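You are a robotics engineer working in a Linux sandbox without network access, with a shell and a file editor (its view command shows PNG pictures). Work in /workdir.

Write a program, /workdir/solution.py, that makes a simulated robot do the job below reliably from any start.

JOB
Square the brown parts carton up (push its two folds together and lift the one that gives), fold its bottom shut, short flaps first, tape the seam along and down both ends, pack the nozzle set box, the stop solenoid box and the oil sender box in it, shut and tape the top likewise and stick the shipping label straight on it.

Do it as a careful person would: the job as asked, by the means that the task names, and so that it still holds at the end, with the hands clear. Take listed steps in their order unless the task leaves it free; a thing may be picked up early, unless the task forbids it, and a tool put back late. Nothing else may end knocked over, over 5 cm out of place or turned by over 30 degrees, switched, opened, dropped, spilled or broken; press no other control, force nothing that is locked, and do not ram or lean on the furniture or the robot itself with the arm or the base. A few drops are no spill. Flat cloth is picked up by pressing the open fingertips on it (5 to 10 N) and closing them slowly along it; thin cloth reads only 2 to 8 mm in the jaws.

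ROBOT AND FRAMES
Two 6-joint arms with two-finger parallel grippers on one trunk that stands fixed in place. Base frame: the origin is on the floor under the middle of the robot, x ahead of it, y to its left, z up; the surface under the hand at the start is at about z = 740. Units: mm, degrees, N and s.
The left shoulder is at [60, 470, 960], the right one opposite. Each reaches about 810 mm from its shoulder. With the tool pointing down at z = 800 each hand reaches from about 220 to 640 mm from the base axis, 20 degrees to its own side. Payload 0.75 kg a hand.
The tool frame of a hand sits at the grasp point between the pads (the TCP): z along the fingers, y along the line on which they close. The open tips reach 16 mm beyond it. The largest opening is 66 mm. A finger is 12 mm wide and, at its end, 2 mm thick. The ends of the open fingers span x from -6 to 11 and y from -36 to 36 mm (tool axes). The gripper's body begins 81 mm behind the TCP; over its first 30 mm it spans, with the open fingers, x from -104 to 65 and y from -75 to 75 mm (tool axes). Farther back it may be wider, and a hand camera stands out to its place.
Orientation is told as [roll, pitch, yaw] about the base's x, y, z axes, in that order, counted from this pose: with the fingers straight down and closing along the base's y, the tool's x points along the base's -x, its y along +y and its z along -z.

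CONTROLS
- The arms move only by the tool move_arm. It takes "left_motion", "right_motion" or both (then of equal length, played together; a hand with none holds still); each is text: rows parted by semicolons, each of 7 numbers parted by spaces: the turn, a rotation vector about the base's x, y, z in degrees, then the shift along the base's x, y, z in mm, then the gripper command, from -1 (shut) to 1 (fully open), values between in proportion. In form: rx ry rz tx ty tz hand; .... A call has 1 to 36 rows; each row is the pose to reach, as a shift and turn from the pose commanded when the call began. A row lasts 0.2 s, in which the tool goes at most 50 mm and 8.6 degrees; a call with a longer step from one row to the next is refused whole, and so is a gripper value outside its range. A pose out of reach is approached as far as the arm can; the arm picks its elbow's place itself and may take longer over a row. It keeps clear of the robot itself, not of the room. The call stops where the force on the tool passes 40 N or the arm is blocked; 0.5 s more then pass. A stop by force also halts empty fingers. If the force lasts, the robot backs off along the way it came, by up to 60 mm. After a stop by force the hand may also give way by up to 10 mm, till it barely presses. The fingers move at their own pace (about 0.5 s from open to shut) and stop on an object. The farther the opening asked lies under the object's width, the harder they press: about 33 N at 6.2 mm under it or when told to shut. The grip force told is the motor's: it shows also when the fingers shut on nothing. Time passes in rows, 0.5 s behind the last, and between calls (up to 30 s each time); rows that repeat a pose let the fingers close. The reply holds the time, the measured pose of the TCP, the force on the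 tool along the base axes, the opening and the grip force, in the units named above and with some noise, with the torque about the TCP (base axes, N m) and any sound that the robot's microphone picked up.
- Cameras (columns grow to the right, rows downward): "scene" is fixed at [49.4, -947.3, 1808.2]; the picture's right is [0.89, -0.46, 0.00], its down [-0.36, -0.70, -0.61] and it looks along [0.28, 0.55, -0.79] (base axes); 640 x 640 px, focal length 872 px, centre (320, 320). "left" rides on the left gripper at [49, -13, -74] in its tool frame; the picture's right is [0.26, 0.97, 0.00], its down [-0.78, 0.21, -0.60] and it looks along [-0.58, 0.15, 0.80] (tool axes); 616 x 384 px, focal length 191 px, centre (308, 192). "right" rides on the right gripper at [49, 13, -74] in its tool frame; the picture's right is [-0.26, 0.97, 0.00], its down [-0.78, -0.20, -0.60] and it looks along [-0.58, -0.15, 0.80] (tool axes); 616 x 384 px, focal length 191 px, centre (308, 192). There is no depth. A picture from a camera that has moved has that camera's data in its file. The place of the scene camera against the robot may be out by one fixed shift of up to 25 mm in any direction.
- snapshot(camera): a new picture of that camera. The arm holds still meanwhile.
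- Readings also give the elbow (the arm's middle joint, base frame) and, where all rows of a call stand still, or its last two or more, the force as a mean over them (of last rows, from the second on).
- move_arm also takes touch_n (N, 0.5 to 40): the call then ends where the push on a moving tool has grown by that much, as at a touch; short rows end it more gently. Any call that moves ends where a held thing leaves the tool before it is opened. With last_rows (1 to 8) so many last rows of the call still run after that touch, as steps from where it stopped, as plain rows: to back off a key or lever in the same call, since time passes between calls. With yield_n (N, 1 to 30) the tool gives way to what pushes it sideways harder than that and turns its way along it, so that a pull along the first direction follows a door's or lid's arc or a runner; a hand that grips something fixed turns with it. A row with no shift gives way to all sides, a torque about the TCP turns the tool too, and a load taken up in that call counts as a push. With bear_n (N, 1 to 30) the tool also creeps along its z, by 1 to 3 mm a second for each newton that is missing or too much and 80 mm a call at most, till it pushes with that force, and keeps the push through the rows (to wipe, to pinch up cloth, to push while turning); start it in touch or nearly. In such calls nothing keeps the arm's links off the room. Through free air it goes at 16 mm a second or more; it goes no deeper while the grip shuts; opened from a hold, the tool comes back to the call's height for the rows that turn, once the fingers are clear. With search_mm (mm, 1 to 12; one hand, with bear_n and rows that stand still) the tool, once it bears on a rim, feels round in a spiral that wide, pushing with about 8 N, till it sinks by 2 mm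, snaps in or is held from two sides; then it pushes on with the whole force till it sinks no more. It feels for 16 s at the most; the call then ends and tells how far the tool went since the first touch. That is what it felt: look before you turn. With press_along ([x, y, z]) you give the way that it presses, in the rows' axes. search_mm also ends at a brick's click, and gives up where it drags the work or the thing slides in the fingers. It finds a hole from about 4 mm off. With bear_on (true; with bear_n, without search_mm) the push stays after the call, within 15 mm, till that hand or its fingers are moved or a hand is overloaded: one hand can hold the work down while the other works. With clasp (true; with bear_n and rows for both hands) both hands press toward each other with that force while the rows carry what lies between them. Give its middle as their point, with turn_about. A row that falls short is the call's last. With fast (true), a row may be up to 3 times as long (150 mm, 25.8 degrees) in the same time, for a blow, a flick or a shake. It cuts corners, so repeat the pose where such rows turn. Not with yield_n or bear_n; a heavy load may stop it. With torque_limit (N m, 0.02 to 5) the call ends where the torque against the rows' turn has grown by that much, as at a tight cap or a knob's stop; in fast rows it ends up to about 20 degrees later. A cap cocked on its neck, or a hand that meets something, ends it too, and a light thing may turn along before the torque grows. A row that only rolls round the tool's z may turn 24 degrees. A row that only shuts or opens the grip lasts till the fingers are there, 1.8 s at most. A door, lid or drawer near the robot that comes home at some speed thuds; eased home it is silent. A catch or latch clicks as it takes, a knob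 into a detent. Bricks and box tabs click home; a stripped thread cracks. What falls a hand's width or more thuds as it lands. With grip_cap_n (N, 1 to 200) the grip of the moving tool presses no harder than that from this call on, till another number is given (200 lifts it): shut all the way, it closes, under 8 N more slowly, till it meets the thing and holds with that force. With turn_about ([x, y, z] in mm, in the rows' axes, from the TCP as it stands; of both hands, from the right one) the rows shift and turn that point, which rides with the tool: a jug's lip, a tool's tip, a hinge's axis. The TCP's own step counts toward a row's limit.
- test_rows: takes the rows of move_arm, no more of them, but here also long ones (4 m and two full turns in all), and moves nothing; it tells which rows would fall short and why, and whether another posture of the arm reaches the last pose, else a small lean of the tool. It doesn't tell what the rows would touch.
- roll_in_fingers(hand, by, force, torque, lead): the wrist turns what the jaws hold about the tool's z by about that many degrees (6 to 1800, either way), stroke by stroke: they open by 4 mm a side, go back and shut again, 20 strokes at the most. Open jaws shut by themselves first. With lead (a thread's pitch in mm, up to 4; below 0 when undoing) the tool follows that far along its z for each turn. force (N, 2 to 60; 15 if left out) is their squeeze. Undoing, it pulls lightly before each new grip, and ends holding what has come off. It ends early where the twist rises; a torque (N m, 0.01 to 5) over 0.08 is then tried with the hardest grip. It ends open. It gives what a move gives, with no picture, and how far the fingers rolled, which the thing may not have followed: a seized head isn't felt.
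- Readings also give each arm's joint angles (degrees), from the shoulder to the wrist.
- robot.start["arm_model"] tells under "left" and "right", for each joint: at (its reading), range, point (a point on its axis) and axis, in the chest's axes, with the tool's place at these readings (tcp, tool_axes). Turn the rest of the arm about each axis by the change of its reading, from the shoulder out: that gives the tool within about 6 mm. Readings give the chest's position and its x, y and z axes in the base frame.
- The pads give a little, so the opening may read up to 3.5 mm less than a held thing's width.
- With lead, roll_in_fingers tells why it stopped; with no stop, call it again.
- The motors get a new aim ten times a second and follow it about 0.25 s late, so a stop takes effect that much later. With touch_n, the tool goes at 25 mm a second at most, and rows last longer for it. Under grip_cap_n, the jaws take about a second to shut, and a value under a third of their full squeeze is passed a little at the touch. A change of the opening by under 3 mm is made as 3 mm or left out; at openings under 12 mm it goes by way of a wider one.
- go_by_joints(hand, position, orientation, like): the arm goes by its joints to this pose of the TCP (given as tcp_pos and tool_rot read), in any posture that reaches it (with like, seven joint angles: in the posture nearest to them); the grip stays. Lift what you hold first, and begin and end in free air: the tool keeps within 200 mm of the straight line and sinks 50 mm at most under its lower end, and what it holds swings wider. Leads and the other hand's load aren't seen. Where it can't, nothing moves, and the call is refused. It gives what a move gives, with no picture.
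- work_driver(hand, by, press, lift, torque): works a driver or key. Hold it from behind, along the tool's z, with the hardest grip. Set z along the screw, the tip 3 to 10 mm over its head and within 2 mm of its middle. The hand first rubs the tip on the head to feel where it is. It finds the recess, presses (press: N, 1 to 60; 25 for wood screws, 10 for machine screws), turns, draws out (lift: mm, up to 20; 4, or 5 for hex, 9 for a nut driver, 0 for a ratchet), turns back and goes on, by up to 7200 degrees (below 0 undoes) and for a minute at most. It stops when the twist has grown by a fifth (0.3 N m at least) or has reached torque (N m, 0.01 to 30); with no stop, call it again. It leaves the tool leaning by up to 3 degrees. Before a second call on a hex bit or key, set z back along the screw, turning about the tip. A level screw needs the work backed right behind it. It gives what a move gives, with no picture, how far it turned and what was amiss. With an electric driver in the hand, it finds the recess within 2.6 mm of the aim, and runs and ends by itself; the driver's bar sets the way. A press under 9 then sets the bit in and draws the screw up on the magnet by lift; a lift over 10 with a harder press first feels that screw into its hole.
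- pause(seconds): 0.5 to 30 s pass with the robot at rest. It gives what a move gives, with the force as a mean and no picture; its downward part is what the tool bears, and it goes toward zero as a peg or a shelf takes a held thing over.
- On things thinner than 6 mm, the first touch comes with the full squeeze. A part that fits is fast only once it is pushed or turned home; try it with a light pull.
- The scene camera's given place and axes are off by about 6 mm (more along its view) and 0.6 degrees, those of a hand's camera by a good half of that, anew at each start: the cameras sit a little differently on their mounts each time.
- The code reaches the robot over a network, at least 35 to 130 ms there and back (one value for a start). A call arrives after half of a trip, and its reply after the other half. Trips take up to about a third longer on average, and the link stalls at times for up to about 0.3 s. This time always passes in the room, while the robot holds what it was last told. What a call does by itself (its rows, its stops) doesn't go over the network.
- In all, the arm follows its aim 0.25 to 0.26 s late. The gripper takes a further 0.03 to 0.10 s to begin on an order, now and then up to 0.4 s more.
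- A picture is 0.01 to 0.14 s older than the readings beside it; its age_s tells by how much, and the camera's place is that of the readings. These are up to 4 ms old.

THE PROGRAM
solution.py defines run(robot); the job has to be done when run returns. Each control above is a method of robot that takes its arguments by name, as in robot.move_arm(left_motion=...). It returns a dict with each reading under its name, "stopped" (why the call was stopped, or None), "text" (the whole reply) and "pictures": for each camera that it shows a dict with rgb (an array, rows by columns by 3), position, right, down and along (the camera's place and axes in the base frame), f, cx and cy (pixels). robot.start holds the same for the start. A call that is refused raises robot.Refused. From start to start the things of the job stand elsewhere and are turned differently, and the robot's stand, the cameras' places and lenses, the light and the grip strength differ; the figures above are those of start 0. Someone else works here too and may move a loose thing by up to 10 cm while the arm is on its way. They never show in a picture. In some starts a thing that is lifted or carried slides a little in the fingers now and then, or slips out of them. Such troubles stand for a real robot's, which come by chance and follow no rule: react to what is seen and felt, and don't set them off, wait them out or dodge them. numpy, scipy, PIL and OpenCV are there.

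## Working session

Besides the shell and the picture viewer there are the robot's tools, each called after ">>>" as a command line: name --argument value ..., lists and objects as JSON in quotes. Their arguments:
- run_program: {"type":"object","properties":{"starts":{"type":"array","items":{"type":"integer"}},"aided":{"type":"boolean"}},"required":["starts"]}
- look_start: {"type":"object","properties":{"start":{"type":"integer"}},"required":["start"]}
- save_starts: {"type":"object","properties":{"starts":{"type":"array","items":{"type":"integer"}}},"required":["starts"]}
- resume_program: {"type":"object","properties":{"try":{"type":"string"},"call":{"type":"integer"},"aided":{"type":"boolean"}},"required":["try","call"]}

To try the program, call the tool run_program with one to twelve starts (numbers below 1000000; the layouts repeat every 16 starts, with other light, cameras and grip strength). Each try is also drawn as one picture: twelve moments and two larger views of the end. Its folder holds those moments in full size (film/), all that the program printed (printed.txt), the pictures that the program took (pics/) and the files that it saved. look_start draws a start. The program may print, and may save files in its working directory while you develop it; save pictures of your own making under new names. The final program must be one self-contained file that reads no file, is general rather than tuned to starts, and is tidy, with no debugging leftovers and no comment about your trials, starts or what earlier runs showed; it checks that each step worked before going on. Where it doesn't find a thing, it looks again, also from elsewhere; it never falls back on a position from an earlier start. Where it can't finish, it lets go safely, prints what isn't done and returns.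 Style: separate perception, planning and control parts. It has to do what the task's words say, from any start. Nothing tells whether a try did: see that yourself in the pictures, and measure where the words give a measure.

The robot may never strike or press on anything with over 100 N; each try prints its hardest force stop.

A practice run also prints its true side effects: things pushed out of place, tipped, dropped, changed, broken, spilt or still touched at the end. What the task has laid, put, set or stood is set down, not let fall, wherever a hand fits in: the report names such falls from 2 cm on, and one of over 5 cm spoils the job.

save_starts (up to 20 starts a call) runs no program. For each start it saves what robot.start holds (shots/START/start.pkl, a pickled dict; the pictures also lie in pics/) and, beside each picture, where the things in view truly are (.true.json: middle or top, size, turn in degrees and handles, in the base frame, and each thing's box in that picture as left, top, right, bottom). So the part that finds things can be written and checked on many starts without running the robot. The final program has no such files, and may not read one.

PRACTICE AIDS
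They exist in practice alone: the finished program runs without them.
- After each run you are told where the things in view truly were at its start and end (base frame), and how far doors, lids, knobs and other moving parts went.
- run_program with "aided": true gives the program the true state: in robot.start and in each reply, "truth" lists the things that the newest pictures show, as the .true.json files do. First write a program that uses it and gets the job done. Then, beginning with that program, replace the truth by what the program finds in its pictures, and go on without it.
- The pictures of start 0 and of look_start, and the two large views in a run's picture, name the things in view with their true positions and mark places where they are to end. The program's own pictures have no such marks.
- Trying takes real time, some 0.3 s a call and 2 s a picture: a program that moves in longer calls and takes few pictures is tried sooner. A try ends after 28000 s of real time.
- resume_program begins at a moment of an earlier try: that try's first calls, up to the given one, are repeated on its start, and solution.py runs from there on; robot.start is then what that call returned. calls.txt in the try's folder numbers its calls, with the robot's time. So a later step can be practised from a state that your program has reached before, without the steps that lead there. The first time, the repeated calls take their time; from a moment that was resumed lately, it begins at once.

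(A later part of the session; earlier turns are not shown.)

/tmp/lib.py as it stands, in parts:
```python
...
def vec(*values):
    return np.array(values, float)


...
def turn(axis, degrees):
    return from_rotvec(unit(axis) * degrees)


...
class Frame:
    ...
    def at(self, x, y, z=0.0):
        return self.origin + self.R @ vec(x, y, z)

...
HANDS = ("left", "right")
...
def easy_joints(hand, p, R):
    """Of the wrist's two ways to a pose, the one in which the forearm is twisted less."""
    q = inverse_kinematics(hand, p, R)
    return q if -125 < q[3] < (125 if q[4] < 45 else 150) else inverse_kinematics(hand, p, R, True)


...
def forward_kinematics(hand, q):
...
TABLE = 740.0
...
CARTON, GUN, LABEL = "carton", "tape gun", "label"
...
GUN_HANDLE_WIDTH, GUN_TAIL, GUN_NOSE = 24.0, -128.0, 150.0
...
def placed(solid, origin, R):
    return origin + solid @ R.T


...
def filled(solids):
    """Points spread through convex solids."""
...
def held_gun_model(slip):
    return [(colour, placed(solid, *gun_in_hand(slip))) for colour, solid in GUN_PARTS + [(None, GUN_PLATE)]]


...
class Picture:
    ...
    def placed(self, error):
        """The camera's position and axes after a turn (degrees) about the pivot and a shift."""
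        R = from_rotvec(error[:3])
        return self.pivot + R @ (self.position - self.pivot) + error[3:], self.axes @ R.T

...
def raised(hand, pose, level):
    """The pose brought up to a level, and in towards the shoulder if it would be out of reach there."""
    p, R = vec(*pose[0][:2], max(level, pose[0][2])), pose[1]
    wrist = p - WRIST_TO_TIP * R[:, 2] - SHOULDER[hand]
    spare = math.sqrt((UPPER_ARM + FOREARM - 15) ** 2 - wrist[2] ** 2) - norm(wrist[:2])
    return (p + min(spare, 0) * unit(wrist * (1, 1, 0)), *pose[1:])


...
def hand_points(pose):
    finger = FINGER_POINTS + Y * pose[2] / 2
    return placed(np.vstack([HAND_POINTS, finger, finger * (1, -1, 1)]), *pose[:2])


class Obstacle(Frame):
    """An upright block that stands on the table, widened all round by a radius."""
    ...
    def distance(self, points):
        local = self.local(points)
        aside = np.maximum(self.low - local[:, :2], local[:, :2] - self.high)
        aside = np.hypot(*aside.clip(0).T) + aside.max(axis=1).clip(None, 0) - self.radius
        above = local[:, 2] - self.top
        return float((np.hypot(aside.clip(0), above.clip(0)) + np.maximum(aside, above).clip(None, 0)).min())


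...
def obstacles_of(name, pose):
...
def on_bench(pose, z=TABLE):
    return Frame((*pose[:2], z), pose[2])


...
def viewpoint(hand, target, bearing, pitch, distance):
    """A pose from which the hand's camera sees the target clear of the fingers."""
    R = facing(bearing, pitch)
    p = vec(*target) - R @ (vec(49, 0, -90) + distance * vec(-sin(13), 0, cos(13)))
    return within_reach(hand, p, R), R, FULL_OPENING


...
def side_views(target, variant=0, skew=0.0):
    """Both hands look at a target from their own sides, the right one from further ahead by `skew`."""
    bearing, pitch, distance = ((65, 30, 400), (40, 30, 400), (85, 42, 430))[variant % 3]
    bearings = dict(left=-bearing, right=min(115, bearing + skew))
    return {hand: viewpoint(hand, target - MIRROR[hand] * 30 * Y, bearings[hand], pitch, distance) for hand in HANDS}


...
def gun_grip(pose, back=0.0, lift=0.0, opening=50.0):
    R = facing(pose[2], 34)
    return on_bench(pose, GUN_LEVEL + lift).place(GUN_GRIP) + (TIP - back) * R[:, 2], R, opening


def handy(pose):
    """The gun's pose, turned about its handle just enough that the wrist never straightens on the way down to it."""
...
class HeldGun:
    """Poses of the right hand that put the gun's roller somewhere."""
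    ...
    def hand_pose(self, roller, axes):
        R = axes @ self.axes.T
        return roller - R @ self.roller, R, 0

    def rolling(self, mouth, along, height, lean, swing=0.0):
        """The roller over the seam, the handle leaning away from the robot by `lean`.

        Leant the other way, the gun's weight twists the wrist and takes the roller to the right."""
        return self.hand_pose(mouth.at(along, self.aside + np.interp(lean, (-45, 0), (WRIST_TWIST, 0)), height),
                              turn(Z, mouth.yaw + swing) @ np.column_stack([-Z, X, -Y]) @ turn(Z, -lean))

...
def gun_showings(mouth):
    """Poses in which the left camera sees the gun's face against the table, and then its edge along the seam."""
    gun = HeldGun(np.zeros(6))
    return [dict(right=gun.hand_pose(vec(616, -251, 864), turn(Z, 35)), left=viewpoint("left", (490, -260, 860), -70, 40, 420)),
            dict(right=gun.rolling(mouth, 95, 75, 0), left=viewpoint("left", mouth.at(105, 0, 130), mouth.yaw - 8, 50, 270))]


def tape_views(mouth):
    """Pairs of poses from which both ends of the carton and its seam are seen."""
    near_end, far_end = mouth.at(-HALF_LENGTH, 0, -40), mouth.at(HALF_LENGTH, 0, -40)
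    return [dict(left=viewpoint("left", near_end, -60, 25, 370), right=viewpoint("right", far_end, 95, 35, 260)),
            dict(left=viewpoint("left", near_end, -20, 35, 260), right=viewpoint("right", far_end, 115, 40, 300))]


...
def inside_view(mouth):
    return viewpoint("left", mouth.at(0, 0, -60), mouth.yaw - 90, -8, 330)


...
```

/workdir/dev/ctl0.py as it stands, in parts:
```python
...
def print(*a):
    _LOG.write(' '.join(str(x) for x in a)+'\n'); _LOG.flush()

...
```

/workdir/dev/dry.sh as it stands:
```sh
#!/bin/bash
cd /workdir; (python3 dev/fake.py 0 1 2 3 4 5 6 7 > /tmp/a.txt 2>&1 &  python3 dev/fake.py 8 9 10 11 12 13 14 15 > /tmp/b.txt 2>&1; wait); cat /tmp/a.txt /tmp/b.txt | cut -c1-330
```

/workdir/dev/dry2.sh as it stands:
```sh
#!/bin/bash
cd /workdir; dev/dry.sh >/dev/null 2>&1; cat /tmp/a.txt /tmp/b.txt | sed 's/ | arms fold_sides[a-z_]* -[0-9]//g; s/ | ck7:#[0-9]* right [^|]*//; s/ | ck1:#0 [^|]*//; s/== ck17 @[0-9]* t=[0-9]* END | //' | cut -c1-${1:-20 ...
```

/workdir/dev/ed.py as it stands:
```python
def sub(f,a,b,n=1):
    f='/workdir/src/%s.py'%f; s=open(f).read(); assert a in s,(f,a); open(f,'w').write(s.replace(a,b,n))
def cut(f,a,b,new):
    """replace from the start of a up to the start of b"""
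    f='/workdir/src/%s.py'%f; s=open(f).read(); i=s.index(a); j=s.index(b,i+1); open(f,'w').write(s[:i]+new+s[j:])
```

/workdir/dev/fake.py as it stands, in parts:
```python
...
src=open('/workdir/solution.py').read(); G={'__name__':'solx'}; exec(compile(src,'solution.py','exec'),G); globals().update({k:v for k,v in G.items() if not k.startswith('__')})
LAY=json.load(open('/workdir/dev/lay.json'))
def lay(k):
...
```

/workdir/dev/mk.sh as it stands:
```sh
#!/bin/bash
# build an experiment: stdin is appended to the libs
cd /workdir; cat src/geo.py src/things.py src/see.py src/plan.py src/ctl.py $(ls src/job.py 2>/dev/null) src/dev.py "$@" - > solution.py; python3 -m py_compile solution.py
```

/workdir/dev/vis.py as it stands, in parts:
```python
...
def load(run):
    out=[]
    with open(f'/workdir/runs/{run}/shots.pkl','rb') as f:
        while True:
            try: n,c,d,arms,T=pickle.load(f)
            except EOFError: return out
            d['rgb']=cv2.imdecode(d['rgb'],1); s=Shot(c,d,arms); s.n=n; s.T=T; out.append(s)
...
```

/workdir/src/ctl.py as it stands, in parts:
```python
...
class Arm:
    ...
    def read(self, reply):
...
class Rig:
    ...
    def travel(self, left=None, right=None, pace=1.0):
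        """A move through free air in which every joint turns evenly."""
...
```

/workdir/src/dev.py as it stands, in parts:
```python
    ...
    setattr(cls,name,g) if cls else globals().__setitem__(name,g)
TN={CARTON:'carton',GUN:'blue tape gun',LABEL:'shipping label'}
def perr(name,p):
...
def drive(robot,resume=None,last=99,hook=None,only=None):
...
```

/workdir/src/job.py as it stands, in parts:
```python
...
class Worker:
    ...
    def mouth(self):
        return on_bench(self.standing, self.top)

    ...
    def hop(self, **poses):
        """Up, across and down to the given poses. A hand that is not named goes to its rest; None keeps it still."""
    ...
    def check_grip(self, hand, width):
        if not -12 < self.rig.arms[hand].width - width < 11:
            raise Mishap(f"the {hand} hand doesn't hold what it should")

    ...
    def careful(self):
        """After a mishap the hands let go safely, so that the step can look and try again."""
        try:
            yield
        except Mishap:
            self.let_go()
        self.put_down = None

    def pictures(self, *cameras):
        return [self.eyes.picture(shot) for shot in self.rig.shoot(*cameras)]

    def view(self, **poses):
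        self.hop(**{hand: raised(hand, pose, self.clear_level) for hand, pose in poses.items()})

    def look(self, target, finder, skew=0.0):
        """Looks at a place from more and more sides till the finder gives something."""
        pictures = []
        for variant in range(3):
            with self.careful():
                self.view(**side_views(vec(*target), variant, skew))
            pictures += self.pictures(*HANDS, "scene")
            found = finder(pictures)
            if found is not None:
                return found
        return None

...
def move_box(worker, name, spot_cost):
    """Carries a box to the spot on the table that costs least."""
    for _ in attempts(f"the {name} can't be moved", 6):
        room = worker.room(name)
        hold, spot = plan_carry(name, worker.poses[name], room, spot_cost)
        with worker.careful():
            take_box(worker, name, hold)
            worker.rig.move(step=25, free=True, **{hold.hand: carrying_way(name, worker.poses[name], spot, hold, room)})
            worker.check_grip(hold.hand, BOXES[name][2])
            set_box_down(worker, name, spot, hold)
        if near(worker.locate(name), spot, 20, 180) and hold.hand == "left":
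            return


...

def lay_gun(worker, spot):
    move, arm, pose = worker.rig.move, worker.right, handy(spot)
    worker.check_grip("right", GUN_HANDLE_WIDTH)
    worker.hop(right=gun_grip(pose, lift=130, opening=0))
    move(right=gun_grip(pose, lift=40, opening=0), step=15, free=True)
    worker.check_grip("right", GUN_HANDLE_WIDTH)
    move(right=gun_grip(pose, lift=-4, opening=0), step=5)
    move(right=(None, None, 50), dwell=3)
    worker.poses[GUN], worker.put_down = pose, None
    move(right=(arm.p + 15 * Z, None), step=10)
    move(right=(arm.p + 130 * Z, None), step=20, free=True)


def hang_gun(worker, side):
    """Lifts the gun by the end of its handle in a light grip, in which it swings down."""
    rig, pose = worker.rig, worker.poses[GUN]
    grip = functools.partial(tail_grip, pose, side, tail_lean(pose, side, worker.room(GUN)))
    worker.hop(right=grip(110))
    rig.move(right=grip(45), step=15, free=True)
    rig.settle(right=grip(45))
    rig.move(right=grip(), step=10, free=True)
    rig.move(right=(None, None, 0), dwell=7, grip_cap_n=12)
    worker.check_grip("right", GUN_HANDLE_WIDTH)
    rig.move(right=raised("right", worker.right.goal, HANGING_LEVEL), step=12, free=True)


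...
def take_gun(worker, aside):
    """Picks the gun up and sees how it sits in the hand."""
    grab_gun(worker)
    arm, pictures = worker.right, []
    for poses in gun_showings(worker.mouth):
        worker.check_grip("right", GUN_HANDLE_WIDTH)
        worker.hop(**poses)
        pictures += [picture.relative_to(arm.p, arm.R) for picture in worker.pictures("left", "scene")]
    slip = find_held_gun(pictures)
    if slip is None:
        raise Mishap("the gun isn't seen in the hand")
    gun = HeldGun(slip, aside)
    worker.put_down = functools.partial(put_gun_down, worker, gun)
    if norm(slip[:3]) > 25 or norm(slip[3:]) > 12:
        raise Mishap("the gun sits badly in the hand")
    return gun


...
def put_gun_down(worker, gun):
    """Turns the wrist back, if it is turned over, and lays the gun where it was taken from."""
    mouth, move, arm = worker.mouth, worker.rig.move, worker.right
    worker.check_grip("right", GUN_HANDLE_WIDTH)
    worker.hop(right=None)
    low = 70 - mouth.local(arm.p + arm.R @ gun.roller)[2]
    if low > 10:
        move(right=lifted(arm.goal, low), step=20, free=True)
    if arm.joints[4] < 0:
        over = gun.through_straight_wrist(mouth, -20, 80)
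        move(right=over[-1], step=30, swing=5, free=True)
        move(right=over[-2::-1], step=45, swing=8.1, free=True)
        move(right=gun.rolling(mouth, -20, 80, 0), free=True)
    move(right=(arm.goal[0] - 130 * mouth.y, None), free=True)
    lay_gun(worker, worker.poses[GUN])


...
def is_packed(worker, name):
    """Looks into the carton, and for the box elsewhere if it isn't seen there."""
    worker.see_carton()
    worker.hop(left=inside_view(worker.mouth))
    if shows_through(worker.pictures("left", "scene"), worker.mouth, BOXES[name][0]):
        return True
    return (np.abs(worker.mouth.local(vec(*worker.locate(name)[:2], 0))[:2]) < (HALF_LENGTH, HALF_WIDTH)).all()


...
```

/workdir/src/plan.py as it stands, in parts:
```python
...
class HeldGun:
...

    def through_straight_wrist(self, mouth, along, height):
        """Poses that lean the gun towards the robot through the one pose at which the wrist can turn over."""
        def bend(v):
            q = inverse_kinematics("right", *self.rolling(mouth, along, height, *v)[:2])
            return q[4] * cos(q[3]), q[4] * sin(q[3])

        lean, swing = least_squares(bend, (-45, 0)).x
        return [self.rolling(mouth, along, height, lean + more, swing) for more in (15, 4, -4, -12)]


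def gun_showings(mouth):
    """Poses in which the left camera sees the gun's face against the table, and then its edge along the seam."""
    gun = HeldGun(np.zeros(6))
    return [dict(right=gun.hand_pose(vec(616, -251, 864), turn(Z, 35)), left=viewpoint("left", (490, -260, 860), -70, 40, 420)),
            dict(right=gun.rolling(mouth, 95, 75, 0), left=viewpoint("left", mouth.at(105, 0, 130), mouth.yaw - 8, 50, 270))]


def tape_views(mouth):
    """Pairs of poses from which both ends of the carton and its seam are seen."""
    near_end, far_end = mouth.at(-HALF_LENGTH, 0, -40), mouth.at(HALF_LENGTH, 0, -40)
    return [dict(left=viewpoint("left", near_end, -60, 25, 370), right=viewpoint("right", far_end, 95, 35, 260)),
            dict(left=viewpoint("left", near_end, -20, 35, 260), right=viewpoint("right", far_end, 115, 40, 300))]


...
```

```bash
cd /workdir && python3 - <<'EOF'
exec(open('/workdir/dev/ed.py').read())
sub('job','''grip_cap_n=12)
    worker.check_grip("right", GUN_HANDLE_WIDTH)''','''grip_cap_n=12)
    worker.check_grip("right", GUN_HANDLE_WIDTH + 5)''')
EOF
cat > /tmp/t.py <<'EOF'
exec(open('/tmp/lib.py').read())
import json
np.set_printoptions(precision=0,suppress=True,linewidth=170)
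L=json.load(open('/workdir/dev/lay.json'))
GUNP=filled([s for _,s in held_gun_model(np.zeros(6))]); gun=HeldGun(np.zeros(6))
def line(a,b,n=16):
    qa,qb=easy_joints('right',*a[:2]),easy_joints('right',*b[:2])
    return [(*forward_kinematics('right',qa+(qb-qa)*k/n),0) for k in range(n+1)],qa,qb
def rep(a,b,m,lab):
    P,qa,qb=line(a,b); pts=[placed(GUNP,*p[:2]) for p in P]; allp=np.vstack(pts+[hand_points(p) for p in P])
    c=Obstacle((*m.origin[:2],m.yaw),(-104,104),(-74,74),m.origin[2]+40)
    return 'z%d-%d x%d carton%d feed%d'%(min(p[:,2].min() for p in pts)-740,max(p[:,2].mean() for p in pts)-740,max(p[:,0].max() for p in pts),c.distance(allp),min(o.distance(allp) for o in obstacles_of(LABEL,lab))),qa,qb
for k in range(16):
    g=vec(*L[str(k)]['blue tape gun']); lab=vec(*L[str(k)]['shipping label'])+(0,0,90)
    m=on_bench(vec(362,-68,-20),914)
    A=gun.rolling(m,20,740+80-914,0); A=(A[0]-190*m.y,*A[1:])
    B=gun_grip(handy(g),lift=110)
    old=gun.rolling(m,-20,80,0); old=(old[0]-130*m.y,*old[1:])
    print(k,g,lab,'NEW',*rep(A,B,m,lab),'OLD',rep(old,raised('right',B,1030),m,lab)[0])
S1,S2=[d['right'] for d in gun_showings(m)]
print(rep(S1,A,m,lab), easy_joints('right',*S2[:2]), easy_joints('right',*old[:2]))
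EOF
python3 /tmp/t.py
```

```text
0 [ 451. -584.   -2.] [541.  13. -26.] NEW z49-191 x598 carton87 feed249 [ 14. -16. 134.  63.  48.  85.] [-28.   0. 136.  48.  19. -69.] OLD z224-365 x607 carton43 feed263
1 [ 494. -511.  -10.] [517. 198.  -1.] NEW z13-191 x618 carton87 feed399 [ 14. -16. 134.  63.  48.  85.] [ -3.   3. 132. -35.  14.  46.] OLD z209-365 x618 carton43 feed383
2 [ 398. -516.   29.] [449. 228.  32.] NEW z53-191 x573 carton87 feed411 [ 14. -16. 134.  63.  48.  85.] [ -32.   -3.  139.   53.   38. -102.] OLD z225-365 x582 carton43 feed387
3 [ 439. -383.   -1.] [570. 246. -23.] NEW z6-191 x581 carton87 feed469 [ 14. -16. 134.  63.  48.  85.] [ 19.  -5. 142. -48.  16.  65.] OLD z206-365 x581 carton43 feed448
4 [ 498. -456.  -12.] [583. 225.  10.] NEW z11-191 x630 carton87 feed451 [ 14. -16. 134.  63.  48.  85.] [  6.   3. 132. -39.  16.  53.] OLD z208-365 x630 carton43 feed440
5 [ 450. -396.   -1.] [485. 244.  10.] NEW z7-191 x591 carton87 feed431 [ 14. -16. 134.  63.  48.  85.] [ 16.  -3. 140. -46.  16.  63.] OLD z206-365 x591 carton43 feed409
6 [ 447. -496.   -9.] [472. 214. -35.] NEW z6-191 x567 carton87 feed384 [ 14. -16. 134.  63.  48.  85.] [  1.  -5. 142. -48.  16.  65.] OLD z205-365 x567 carton43 feed375
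7 [ 451. -397.    9.] [478. 259. -17.] NEW z45-191 x596 carton87 feed449 [ 14. -16. 134.  63.  48.  85.] [  2.  -3. 140.  44.  15. -59.] OLD z222-365 x599 carton43 feed422
8 [ 458. -514.   10.] [554. 155.  10.] NEW z50-191 x610 carton87 feed376 [ 14. -16. 134.  63.  48.  85.] [-19.  -0. 136.  50.  21. -73.] OLD z224-365 x615 carton43 feed371
9 [ 473. -486.  -13.] [530. 179.  20.] NEW z10-191 x601 carton87 feed390 [ 14. -16. 134.  63.  48.  85.] [  1.  -1. 137. -40.  14.  52.] OLD z208-365 x601 carton43 feed379
10 [ 429. -536.   -2.] [488. 113.  34.] NEW z47-191 x577 carton87 feed314 [ 14. -16. 134.  63.  48.  85.] [-22.  -6. 143.  50.  17. -69.] OLD z223-365 x584 carton43 feed311
11 [ 409. -612.    0.] [493. 115.   8.] NEW z52-191 x573 carton87 feed313 [ 14. -16. 134.  63.  48.  85.] [-39.  -2. 139.  54.  26. -85.] OLD z225-365 x585 carton43 feed313
12 [ 448. -523.   31.] [458. 111. -10.] NEW z55-191 x613 carton87 feed299 [ 14. -16. 134.  63.  48.  85.] [-29.   5. 128.  50.  39. -98.] OLD z226-365 x621 carton43 feed293
13 [ 431. -341.  -10.] [382. 253.  -8.] NEW z0-191 x565 carton87 feed423 [ 14. -16. 134.  63.  48.  85.] [ 32.  -2. 138. -54.  28.  88.] OLD z193-365 x565 carton43 feed395
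14 [ 469. -552.   17.] [432. 165. -18.] NEW z55-191 x627 carton87 feed345 [ 14. -16. 134.  63.  48.  85.] [-28.   6. 128.  51.  31. -86.] OLD z227-365 x635 carton43 feed330
15 [ 392. -684.    6.] [523.  23.  -1.] NEW z56-191 x584 carton87 feed245 [ 14. -16. 134.  63.  48.  85.] [-54.   6. 128.  50.  39. -98.] OLD z226-365 x601 carton43 feed261
('z55-191 x620 carton54 feed173', array([ 14.,   8., 131.,  71.,  13., -87.]), array([ 14., -16., 134.,  63.,  48.,  85.])) [ 30.  14.  65.  35.  62. 134.] [ 30. -20. 103.  36.  58. 132.]
```

```bash
cd /workdir && python3 - <<'EOF'
exec(open('/workdir/dev/ed.py').read())
sub('plan','''    def through_straight_wrist(self, mouth, along, height):''','''    def beside(self, mouth, level=TABLE + 125):
        """Upright to the right of the carton, where the gun can be turned low over the table."""
        p, R, opening = self.rolling(mouth, 20, level - mouth.origin[2], 0)
        return p - 190 * mouth.y, R, opening

    def through_straight_wrist(self, mouth, along, height):''')
cut('plan','def gun_showings(mouth):','def tape_views(','''def gun_showings(mouth):
    """For the left camera to see the gun's face against the table, and then its edge along the seam: the gun's
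    ways there, and the camera's places."""
    gun = HeldGun(np.zeros(6))
    face = [gun.hand_pose(vec(616, -251, 864), turn(Z, 35))]
    edge = [gun.beside(mouth), gun.beside(mouth, mouth.origin[2] + 75), gun.rolling(mouth, 95, 75, 0)]
    return [(face, viewpoint("left", (490, -260, 860), -70, 40, 420)),
            (edge, viewpoint("left", mouth.at(105, 0, 130), mouth.yaw - 8, 50, 270))]


''')
cut('job','def lay_gun(worker, spot):','def hang_gun(','''def carry_gun(worker, *poses):
    """The gun is heavy, so it goes slowly."""
    for pose in poses:
        worker.rig.travel(right=pose, pace=0.6)
        worker.check_grip("right", GUN_HANDLE_WIDTH)


def set_gun_down(worker, spot):
    move, arm, pose = worker.rig.move, worker.right, handy(spot)
    carry_gun(worker, gun_grip(pose, lift=150, opening=0))
    move(right=gun_grip(pose, lift=40, opening=0), step=15, free=True)
    worker.check_grip("right", GUN_HANDLE_WIDTH)
    move(right=gun_grip(pose, lift=-4, opening=0), step=5)
    move(right=(None, None, 50), dwell=3)
    worker.poses[GUN], worker.put_down = pose, None
    move(right=(arm.p + 15 * Z, None), step=10)
    move(right=(arm.p + 130 * Z, None), step=20, free=True)


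def lay_gun(worker, spot):
    worker.check_grip("right", GUN_HANDLE_WIDTH)
    worker.hop(right=gun_grip(handy(spot), lift=150, opening=0))
    set_gun_down(worker, spot)


''')
sub('job','''    for poses in gun_showings(worker.mouth):
        worker.check_grip("right", GUN_HANDLE_WIDTH)
        worker.hop(**poses)
''','''    for way, view in gun_showings(worker.mouth):
        worker.check_grip("right", GUN_HANDLE_WIDTH)
        worker.hop(left=view, right=None)
        carry_gun(worker, *way)
''')
sub('job','''    move(right=(arm.goal[0] - 130 * mouth.y, None), free=True)
    lay_gun(worker, worker.poses[GUN])
''','''    worker.check_grip("right", GUN_HANDLE_WIDTH)
    carry_gun(worker, gun.beside(mouth, mouth.origin[2] + 80), gun.beside(mouth))
    set_gun_down(worker, worker.poses[GUN])
''')
# a look that goes wrong is not the end of the job
sub('job','''    def view(self, **poses):
        self.hop(**{hand: raised(hand, pose, self.clear_level) for hand, pose in poses.items()})
''','''    def view(self, **poses):
        with self.careful():
            self.hop(**{hand: raised(hand, pose, self.clear_level) for hand, pose in poses.items()})
''')
sub('job','''            with self.careful():
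                self.view(**side_views(vec(*target), variant, skew))
''','''            self.view(**side_views(vec(*target), variant, skew))
''')
sub('job','''        worker.hop(**poses)
        pictures += worker.pictures(*HANDS, "scene")
        if tape_is_whole''','''        with worker.careful():
            worker.hop(**poses)
        pictures += worker.pictures(*HANDS, "scene")
        if tape_is_whole''')
sub('job','''    worker.hop(left=inside_view(worker.mouth))
''','''    with worker.careful():
        worker.hop(left=inside_view(worker.mouth))
''')
EOF
grep -n "\.view(\|worker.hop(" src/job.py | wc -l; sed -n '/^def slide_flat_carton/,/^FOLDING_WAY/p' src/job.py
```

```text
26
def slide_flat_carton(worker):
    """Makes room, and slides the flat carton to where both hands can get at its folds."""
    rig, arms, place = worker.rig, worker.rig.arms, squaring_place(worker.poses)
    for attempt in attempts("the flat carton doesn't slide to its place", 8):
        start, tolerance = worker.poses[CARTON], 8 * 1.2 ** attempt
        clear_space(worker, np.vstack([squaring_space(start, place), work_space(worker.taping_place, worker.packing_place)]))
        if near(start, place, tolerance, tolerance / 2.5):
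            return
        ways, end = sliding_stroke(start, place, worker.room(CARTON))
        with worker.careful():
            worker.hop(**{hand: raised(hand, lifted(way[0], 130), 0) for hand, way in ways.items()})
            worker.confirm(CARTON, *ways)
            rig.move(free=True, **{hand: lifted(way[0], 12) for hand, way in ways.items()})
            depths = {hand: rig.press(hand, way[0], -Z, 4) for hand, way in ways.items()}
            rig.move(step=15, dwell=2, **{hand: [lifted(pose, -depths[hand]) for pose in way] for hand, way in ways.items()})
            rig.move(step=5, dwell=1, **{hand: (arms[hand].goal[0] + 0.8 * arms[hand].lag() * (1, 1, 0),) for hand in ways})
            rig.move(step=10, free=True, **{hand: (arms[hand].p + 15 * Z,) for hand in ways})
            worker.poses[CARTON] = end
        worker.locate(CARTON)


def crack_open(worker, carton, height):
    """Pushes the folds together and lifts the one that gives. It only gives to a push right on the creases."""
    move, poses = worker.rig.move, dict(left=fold_stop(carton, -110, 0), right=fold_lifter(carton, 0, -12, 0))
    worker.hop(**{hand: lifted(pose, 70) for hand, pose in poses.items()})
    worker.confirm(CARTON, *HANDS)
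    move(free=True, **{hand: lifted(pose, 10) for hand, pose in poses.items()})
    move(step=4, dwell=1, **{hand: lifted(pose, -5) for hand, pose in poses.items()})
    low, level = (worker.rig.arms[hand].p[2] - pose[0][2] for hand, pose in poses.items())
    level += height
    move(left=fold_stop(carton, -110, low + 1), right=fold_lifter(carton, 0, -10, level), free=True)
    worker.rig.settle(1.0, right=fold_lifter(carton, 0, -4, level))
    move(left=[fold_stop(carton, -93, low), fold_stop(carton, -93, low - 6)], step=4)
    move(right=[fold_lifter(carton, *step, level) for step in ((2, 4), (9, 11), (15, 15), (23, 10), (36, -1))], step=4)
    if -worker.right.lag() @ carton.x > 10 or worker.right.force @ carton.x > 14:
        move(right=[fold_lifter(carton, angle, -2, level) for angle in (25, 12, 2)], step=8)
        raise Mishap("the fold doesn't give")


def take_fold(worker, carton, angle):
    """Brings the hands to the folds of a carton that is partly open."""
    worker.hop(left=fold_stop(carton, -115, 70), right=fold_lifter(carton, angle, -25, 40))
    worker.rig.move(left=[fold_stop(carton, -112, 10), fold_stop(carton, -100, 0)],
                    right=[fold_lifter(carton, angle, -18, -3), fold_lifter(carton, angle, 0, -3)], step=8)


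def overbend(worker, carton, angle):
    """Leans the opening carton well past square, since card springs back."""
    move = worker.rig.move
    move(right=[fold_lifter(carton, a, -1, 3) for a in np.linspace(angle, 92, 7)[1:]], step=8)
    move(right=[fold_lifter(carton, 92, -1, 1, 3), top_presser(carton, 92, 7)], swing=3, dwell=1)
    move(left=[fold_stop(carton, -114, 25), fold_stop(carton, -170, worker.clear_level - TABLE)], free=True)
    move(right=[top_presser(carton, a, 7) for a in (100, 112, 124, 132, 137)], step=8, dwell=15)
    move(right=[top_presser(carton, *step) for step in ((128, 3), (114, 0), (102, -6), (96, -50))], step=8, free=True)


def see_tube(worker, *places):
    """Finds the carton as it lies on the table, however far it is open."""
    guesses = [vec(*place[:3], angle) for place in places for angle in (3, 30, 60, 90)]
    worker.tube = worker.look((*places[0][:2], TABLE + 70), lambda pictures: find_tube(pictures, guesses))
    if worker.tube is None:
        worker.tube = vec(*worker.locate(CARTON), 0)
    worker.poses[CARTON] = worker.tube[:3]


def square_carton(worker):
    for attempt in attempts("the carton doesn't open", 9):
        angle = 0 if worker.tube is None else worker.tube[3]
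        if angle < 12:
            slide_flat_carton(worker)
        carton = on_bench(worker.poses[CARTON])
        with worker.careful():
            if angle < 12:
                crack_open(worker, carton, FOLD_LEVEL + (0, 1.5, -1.5)[attempt % 3])
            else:
                take_fold(worker, carton, angle)
            overbend(worker, carton, 36 if angle < 12 else angle)
        see_tube(worker, worker.poses[CARTON])
        if worker.tube[3] > 85:
            return


# ======================================================================================
# The job: turning the carton
# ======================================================================================

def stand_upturned(worker):
    """Takes the lying carton by its upper wall and stands it on its top flaps."""
    move, goal, worker.top = worker.rig.move, worker.taping_place, UPTURNED_TOP
    for _ in attempts("the carton doesn't stand bottom up"):
        tube = on_bench(worker.tube)
        with worker.careful():
            worker.hop(right=tube_grip(tube, -25, 80, 38))
            move(right=[tube_grip(tube, -20, 15, 28), tube_grip(tube, -8, 5, 24)], free=True)
            move(right=[tube_grip(tube, 50, -6, 22), tube_grip(tube, 80, -3, 12), tube_grip(tube, 82)], step=15, free=True)
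            worker.rig.settle(right=tube_grip(tube, 82))
            move(right=(None, None, 0), dwell=4)
            worker.put_down = functools.partial(worker.lower, "right")
            move(right=upturning_way(tube, goal), step=22, swing=6, free=True)
            move(right=wall_grip(goal, -6), step=5, dwell=1)
            move(right=wall_grip(goal, -2, 36), dwell=2)
            worker.put_down = None
            move(right=wall_grip(goal, 110, 36), step=25, free=True)
        if worker.sees_standing(UPTURNED_TOP, [vec(*goal, *OPEN)]):
            return
        see_tube(worker, worker.tube)


def see_tipped(worker, guess):
    worker.tipped = worker.look((*guess[:2], TABLE + 100), lambda pictures: find_tipped_carton(pictures, guess))
    return worker.tipped is not None


def tip_over(worker):
    """Clasps the carton by its sides and turns it on to an end, with its open top towards the robot."""
    for _ in attempts("the carton doesn't tip over"):
        bench = on_bench(worker.standing)
        both = functools.partial(worker.both, clasper, bench)
        with worker.careful():
            worker.hop(**{hand: clasper(bench, hand, -58, 230, 105, 0) for hand in HANDS})
            both((-58, 140, 92, 0), free=True)
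            worker.rig.settle(**{hand: clasper(bench, hand, -58, 140, 86, 0) for hand in HANDS})
            both((-58, 140, 69, 0), step=4)
            worker.put_down = functools.partial(worker.lower, *HANDS)
            both((-58, 165, 69, 0), step=10)
            both(*((-58 + 73 * k, 165 + 60 * sin(180 * k) + 18 * k, 69, 90 * k) for k in np.linspace(0, 1, 13)[1:]), swing=8)
            both((15, 157, 69, 90), step=4)
            worker.put_down = None
            both((15, 160, 92, 90), step=8, free=True)
            both((15, 300, 120, 90), free=True)
        if see_tipped(worker, vec(*bench.at(-3, 0)[:2], bench.yaw)):
            return
        worker.see_carton()


def stand_upright(worker):
    """Takes the tipped carton by its upper wall and stands it on its bottom."""
    move, goal = worker.rig.move, worker.packing_place
    for _ in attempts("the carton doesn't stand on its bottom"):
        bench = on_bench(worker.tipped)
        with worker.careful():
            worker.hop(right=end_grip(bench, -40, 55, 30, 50))
            move(right=end_grip(bench, -22, 0, 10, 50), free=True)
            move(right=[end_grip(bench, 20, 0, 5, 50), end_grip(bench, 70, 0, 0, 50)], step=15, free=True)
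            worker.rig.settle(right=end_grip(bench, 82, 0, 0, 50))
            move(right=(None, None, 0), dwell=4)
            worker.put_down = functools.partial(worker.lower, "right")
            move(right=righting_way(bench, goal), step=20, swing=5, free=True)
            move(right=upright_grip(goal, -3), step=5, dwell=1)
            move(right=upright_grip(goal, -1, 32), dwell=2)
            worker.put_down = None
            move(right=upright_grip(goal, 125, 32), step=25, free=True)
        if worker.sees_standing(UPRIGHT_TOP, [vec(*goal, *OPEN)]):
            return
        if not see_tipped(worker, worker.tipped):
            raise Unfinished("the carton has fallen over")


# ======================================================================================
# The job: folding the flaps
# ======================================================================================

def fold_ends(worker):
    """Pushes both short flaps in and creases them against their walls; by those, draws the carton to its place."""
    gap = 29 if worker.top == UPRIGHT_TOP else 0
    pinch = 3 + 0.9 * gap, -30, gap
    for attempt in attempts("the short flaps don't stay folded", 4):
        mouth, goal = worker.mouth, on_bench(worker.taping_place, worker.top)
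        with worker.careful():
            worker.hop(**{hand: end_folder(mouth, hand, -16, 88, 6) for hand in HANDS})
            worker.both(end_folder, mouth, (-16, 45, 6), step=15, free=True)
            worker.both(end_folder, mouth, (10, 40, 60), (28, 30, 60), (38, 10, 60), (38, -28, 60), step=8)
            worker.both(end_folder, mouth, pinch, step=5, dwell=10, grip_cap_n=15)
            worker.both(end_folder, goal, pinch, step=6, swing=2, dwell=15 if gap else 5)
            worker.both(end_folder, goal, (34, -28, 60), dwell=2, grip_cap_n=200)
            worker.both(end_folder, goal, (34, 20, 60), (34, 90, 60), step=20, free=True)
        flaps = worker.see_carton(worker.taping_place, (90, 90, *worker.standing[5:]))
        if min(flaps[:2]) > 55 and near(worker.standing, worker.taping_place, 12 + 6 * attempt, 5 + 2 * attempt):
            return


FOLDING_WAY = (12, 46), (24, 41), (35, 26), (42, 11), (45, -4)
```

```bash
cd /workdir && dev/mk.sh <<'EOF'
def run(robot): drive(robot)
EOF
dev/dry2.sh 2>&1 | cut -c1-260
```

```text
0 | takes 6 | ['8,25'] | ck1:#45 left [ 68. 69. 48. -17. 19. 21.] 31 | ck1:#53 left [ 68. 69. 48. -17. 19. 21.] 31 | ck2:DIP r 1,-30,123,28,75,-69 > 83,-28,135,-56,61,0 1048/993/1030 stand_upturned | 
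1 | takes 5 | ['8,15'] | ck2:DIP r 16,-25,119,24,67,-55 > 86,-0,109,-54,76,13 1048/999/1030 stand_upturned | ck6:DIP l 91,13,82,-34,74,77 > 31,22,101,92,78,-111 1031/934/1030 tip_over| ck15:MISHAP#342
2 | takes 4 | ['8,15'] | ck2:DIP r 24,-23,118,21,63,-46 > 87,6,101,-54,77,12 1048/1004/1030 stand_upturned | ck6:DIP l 91,13,82,-34,74,77 > 31,22,101,92,78,-111 1031/934/1030 tip_over| ck15:DIP l -11,
3 | takes 4 | ['14,15']| ck5:DIP r 19,-22,122,-16,49,29 > -39,-5,104,29,89,-107 1030/1006/1030 _loc | ck6:DIP l 91,13,82,-34,74,77 > 31,22,101,92,78,-111 1031/934/1030 tip_over | ck15:DIP l 91,16,92,-
4 | takes 4 | ['8,15'] | ck2:DIP r 19,-25,119,23,66,-52 > 86,2,106,-54,76,12 1048/1001/1030 stand_upturned | ck6:DIP l 91,13,82,-34,74,77 > 31,22,101,92,78,-111 1031/934/1030 tip_over| ck15:DIP l 91,1
5 | takes 5 | ['8,15'] | ck2:DIP r 29,-25,119,19,62,-42 > 89,8,98,-53,79,12 1048/1007/1030 stand_upturned | ck5:DIP r 16,-20,120,-15,49,28 > -40,-1,100,29,90,-107 1030/1007/1030 _loc | ck6:DIP l 91,13
6 | takes 6 | ['8,15'] | ck2:DIP r 11,-29,122,25,70,-59 > 89,-4,114,-54,77,15 1048/997/1030 stand_upturned | ck6:DIP l 91,13,82,-34,74,77 > 31,22,101,92,78,-111 1031/934/1030 tip_over| ck15:MISHAP#352
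7 | takes 5 | ['8,15'] | ck2:DIP r 17,-19,114,24,66,-54 > 79,-5,115,-56,64,5 1048/998/1030 stand_upturned | ck6:DIP l 91,13,82,-34,74,77 > 31,22,101,92,78,-111 1031/934/1030 tip_over| ck15:MISHAP#366 
8 | takes 5 | ['8,15'] | ck2:DIP r 11,-29,122,25,70,-59 > 89,-4,114,-54,77,15 1048/997/1030 stand_upturned | ck6:DIP l 91,13,82,-34,74,77 > 31,22,101,92,78,-111 1031/934/1030 tip_over| ck15:MISHAP#340
9 | takes 5 | ['8,15'] | ck2:DIP r 12,-23,118,25,68,-59 > 83,-2,111,-55,73,12 1048/996/1030 stand_upturned | ck6:DIP l 91,13,82,-34,74,77 > 31,22,101,92,78,-111 1031/934/1030 tip_over | ck15:MISHAP#34
10 | takes 7 | ['8,15'] | ck2:DIP r 4,-33,125,27,74,-65 > 91,-9,119,-53,79,17 1048/995/1030 stand_upturned | ck6:DIP l 91,13,82,-34,74,77 > 31,22,101,92,78,-111 1031/934/1030 tip_over| ck15:DIP l 11,-
11 | takes 6 | ['8,15'] | ck2:DIP r 4,-30,123,27,74,-65 > 88,-9,119,-54,77,15 1048/994/1030 stand_upturned | ck6:DIP l 91,13,82,-34,74,77 > 31,22,101,92,78,-111 1031/934/1030 tip_over| ck15:MISHAP#352
12 | takes 7 | ['8,15'] | ck2:DIP r 1,-33,125,28,76,-68 > 91,-11,121,-53,79,17 1048/994/1030 stand_upturned | ck6:DIP l 91,13,82,-34,74,77 > 31,22,101,92,78,-111 1031/934/1030 tip_over | ck15:MISHAP#3
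13 | takes 4 | ['8,15'] | ck2:DIP r 12,-23,118,25,68,-59 > 83,-2,111,-55,73,12 1048/996/1030 stand_upturned | ck6:DIP l 91,13,82,-34,74,77 > 31,22,101,92,78,-111 1031/934/1030 tip_over| ck15:MISHAP#37
14 | takes 6 | ['8,15']| ck2:DIP r 4,-30,123,27,74,-65 > 88,-9,119,-54,77,15 1048/994/1030 stand_upturned | ck6:DIP l 91,13,82,-34,74,77 > 31,22,101,92,78,-111 1031/934/1030 tip_over| ck15:MISHAP#345 
15 | takes 6 | ['8,15'] | ck2:DIP r -6,-30,123,29,78,-75 > 82,-33,139,-55,62,-2 1048/992/1030 stand_upturned | ck3:#85 left [ 66. 47. 25. 8. 99. -42.] 5 | ck6:DIP l 91,17,78,-34,75,76 > 33,23,99,93,76
```

```bash
cd /workdir && cat dev/dry2.sh; for k in 1 13 15; do grep -v "^#\|DIP" /tmp/fake$k.log | tail -8 | cut -c1-200; done; python3 dev/fake.py 13 15 | tr '|' '\n' | grep -v DIP | cut -c1-150
```

```text
#!/bin/bash
cd /workdir; dev/dry.sh >/dev/null 2>&1; cat /tmp/a.txt /tmp/b.txt | sed 's/ | arms fold_sides[a-z_]* -[0-9]//g; s/ | ck7:#[0-9]* right [^|]*//; s/ | ck1:#0 [^|]*//; s/== ck17 @[0-9]* t=[0-9]* END | //' | cut -c1-${1:-200}
== ck11 @224 t=479 pack
== ck12 @240 t=519 fold_ends
== ck13 @250 t=540 fold_sides
== ck14 @259 t=574 tape_seam
== ck15 @325 t=730 stick_label
  MISHAP#342 the label isn't in the hand < stick_label:2508 aim_label:2478
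== ck16 @349 t=771 return_gun
== ck17 @353 t=779 END
== ck11 @252 t=520 pack
== ck12 @268 t=560 fold_ends
== ck13 @278 t=582 fold_sides
== ck14 @287 t=615 tape_seam
== ck15 @353 t=769 stick_label
  MISHAP#370 the label isn't in the hand < stick_label:2508 aim_label:2478
== ck16 @377 t=812 return_gun
== ck17 @398 t=849 END
== ck11 @227 t=495 pack
== ck12 @243 t=530 fold_ends
== ck13 @253 t=553 fold_sides
== ck14 @262 t=586 tape_seam
== ck15 @328 t=746 stick_label
  MISHAP#345 the label isn't in the hand < stick_label:2508 aim_label:2478
== ck16 @352 t=785 return_gun
== ck17 @356 t=795 END
13 
 == ck17 @398 t=849 END 
 takes 4 
 ['8,15'] 
 ck7:#209 right [ 49. 52. 25. 0. 103. -21.] 5 
 ck15:MISHAP#370 the label isn't in the hand < stick_label:2508 aim_label:2478 
 arms fold_sides_together -2 
 arms fold_sides -3 
 arms fold_sides_singly -4
15 
 == ck17 @356 t=795 END 
 takes 6 
 ['8,15'] 
 ck3:#85 left [ 66. 47. 25. 8. 99. -42.] 5 
 ck15:MISHAP#345 the label isn't in the hand < stick_label:2508 aim_label:2478 
 arms fold_sides_together -2 
 arms fold_sides -3 
 arms fold_sides_singly -4
```

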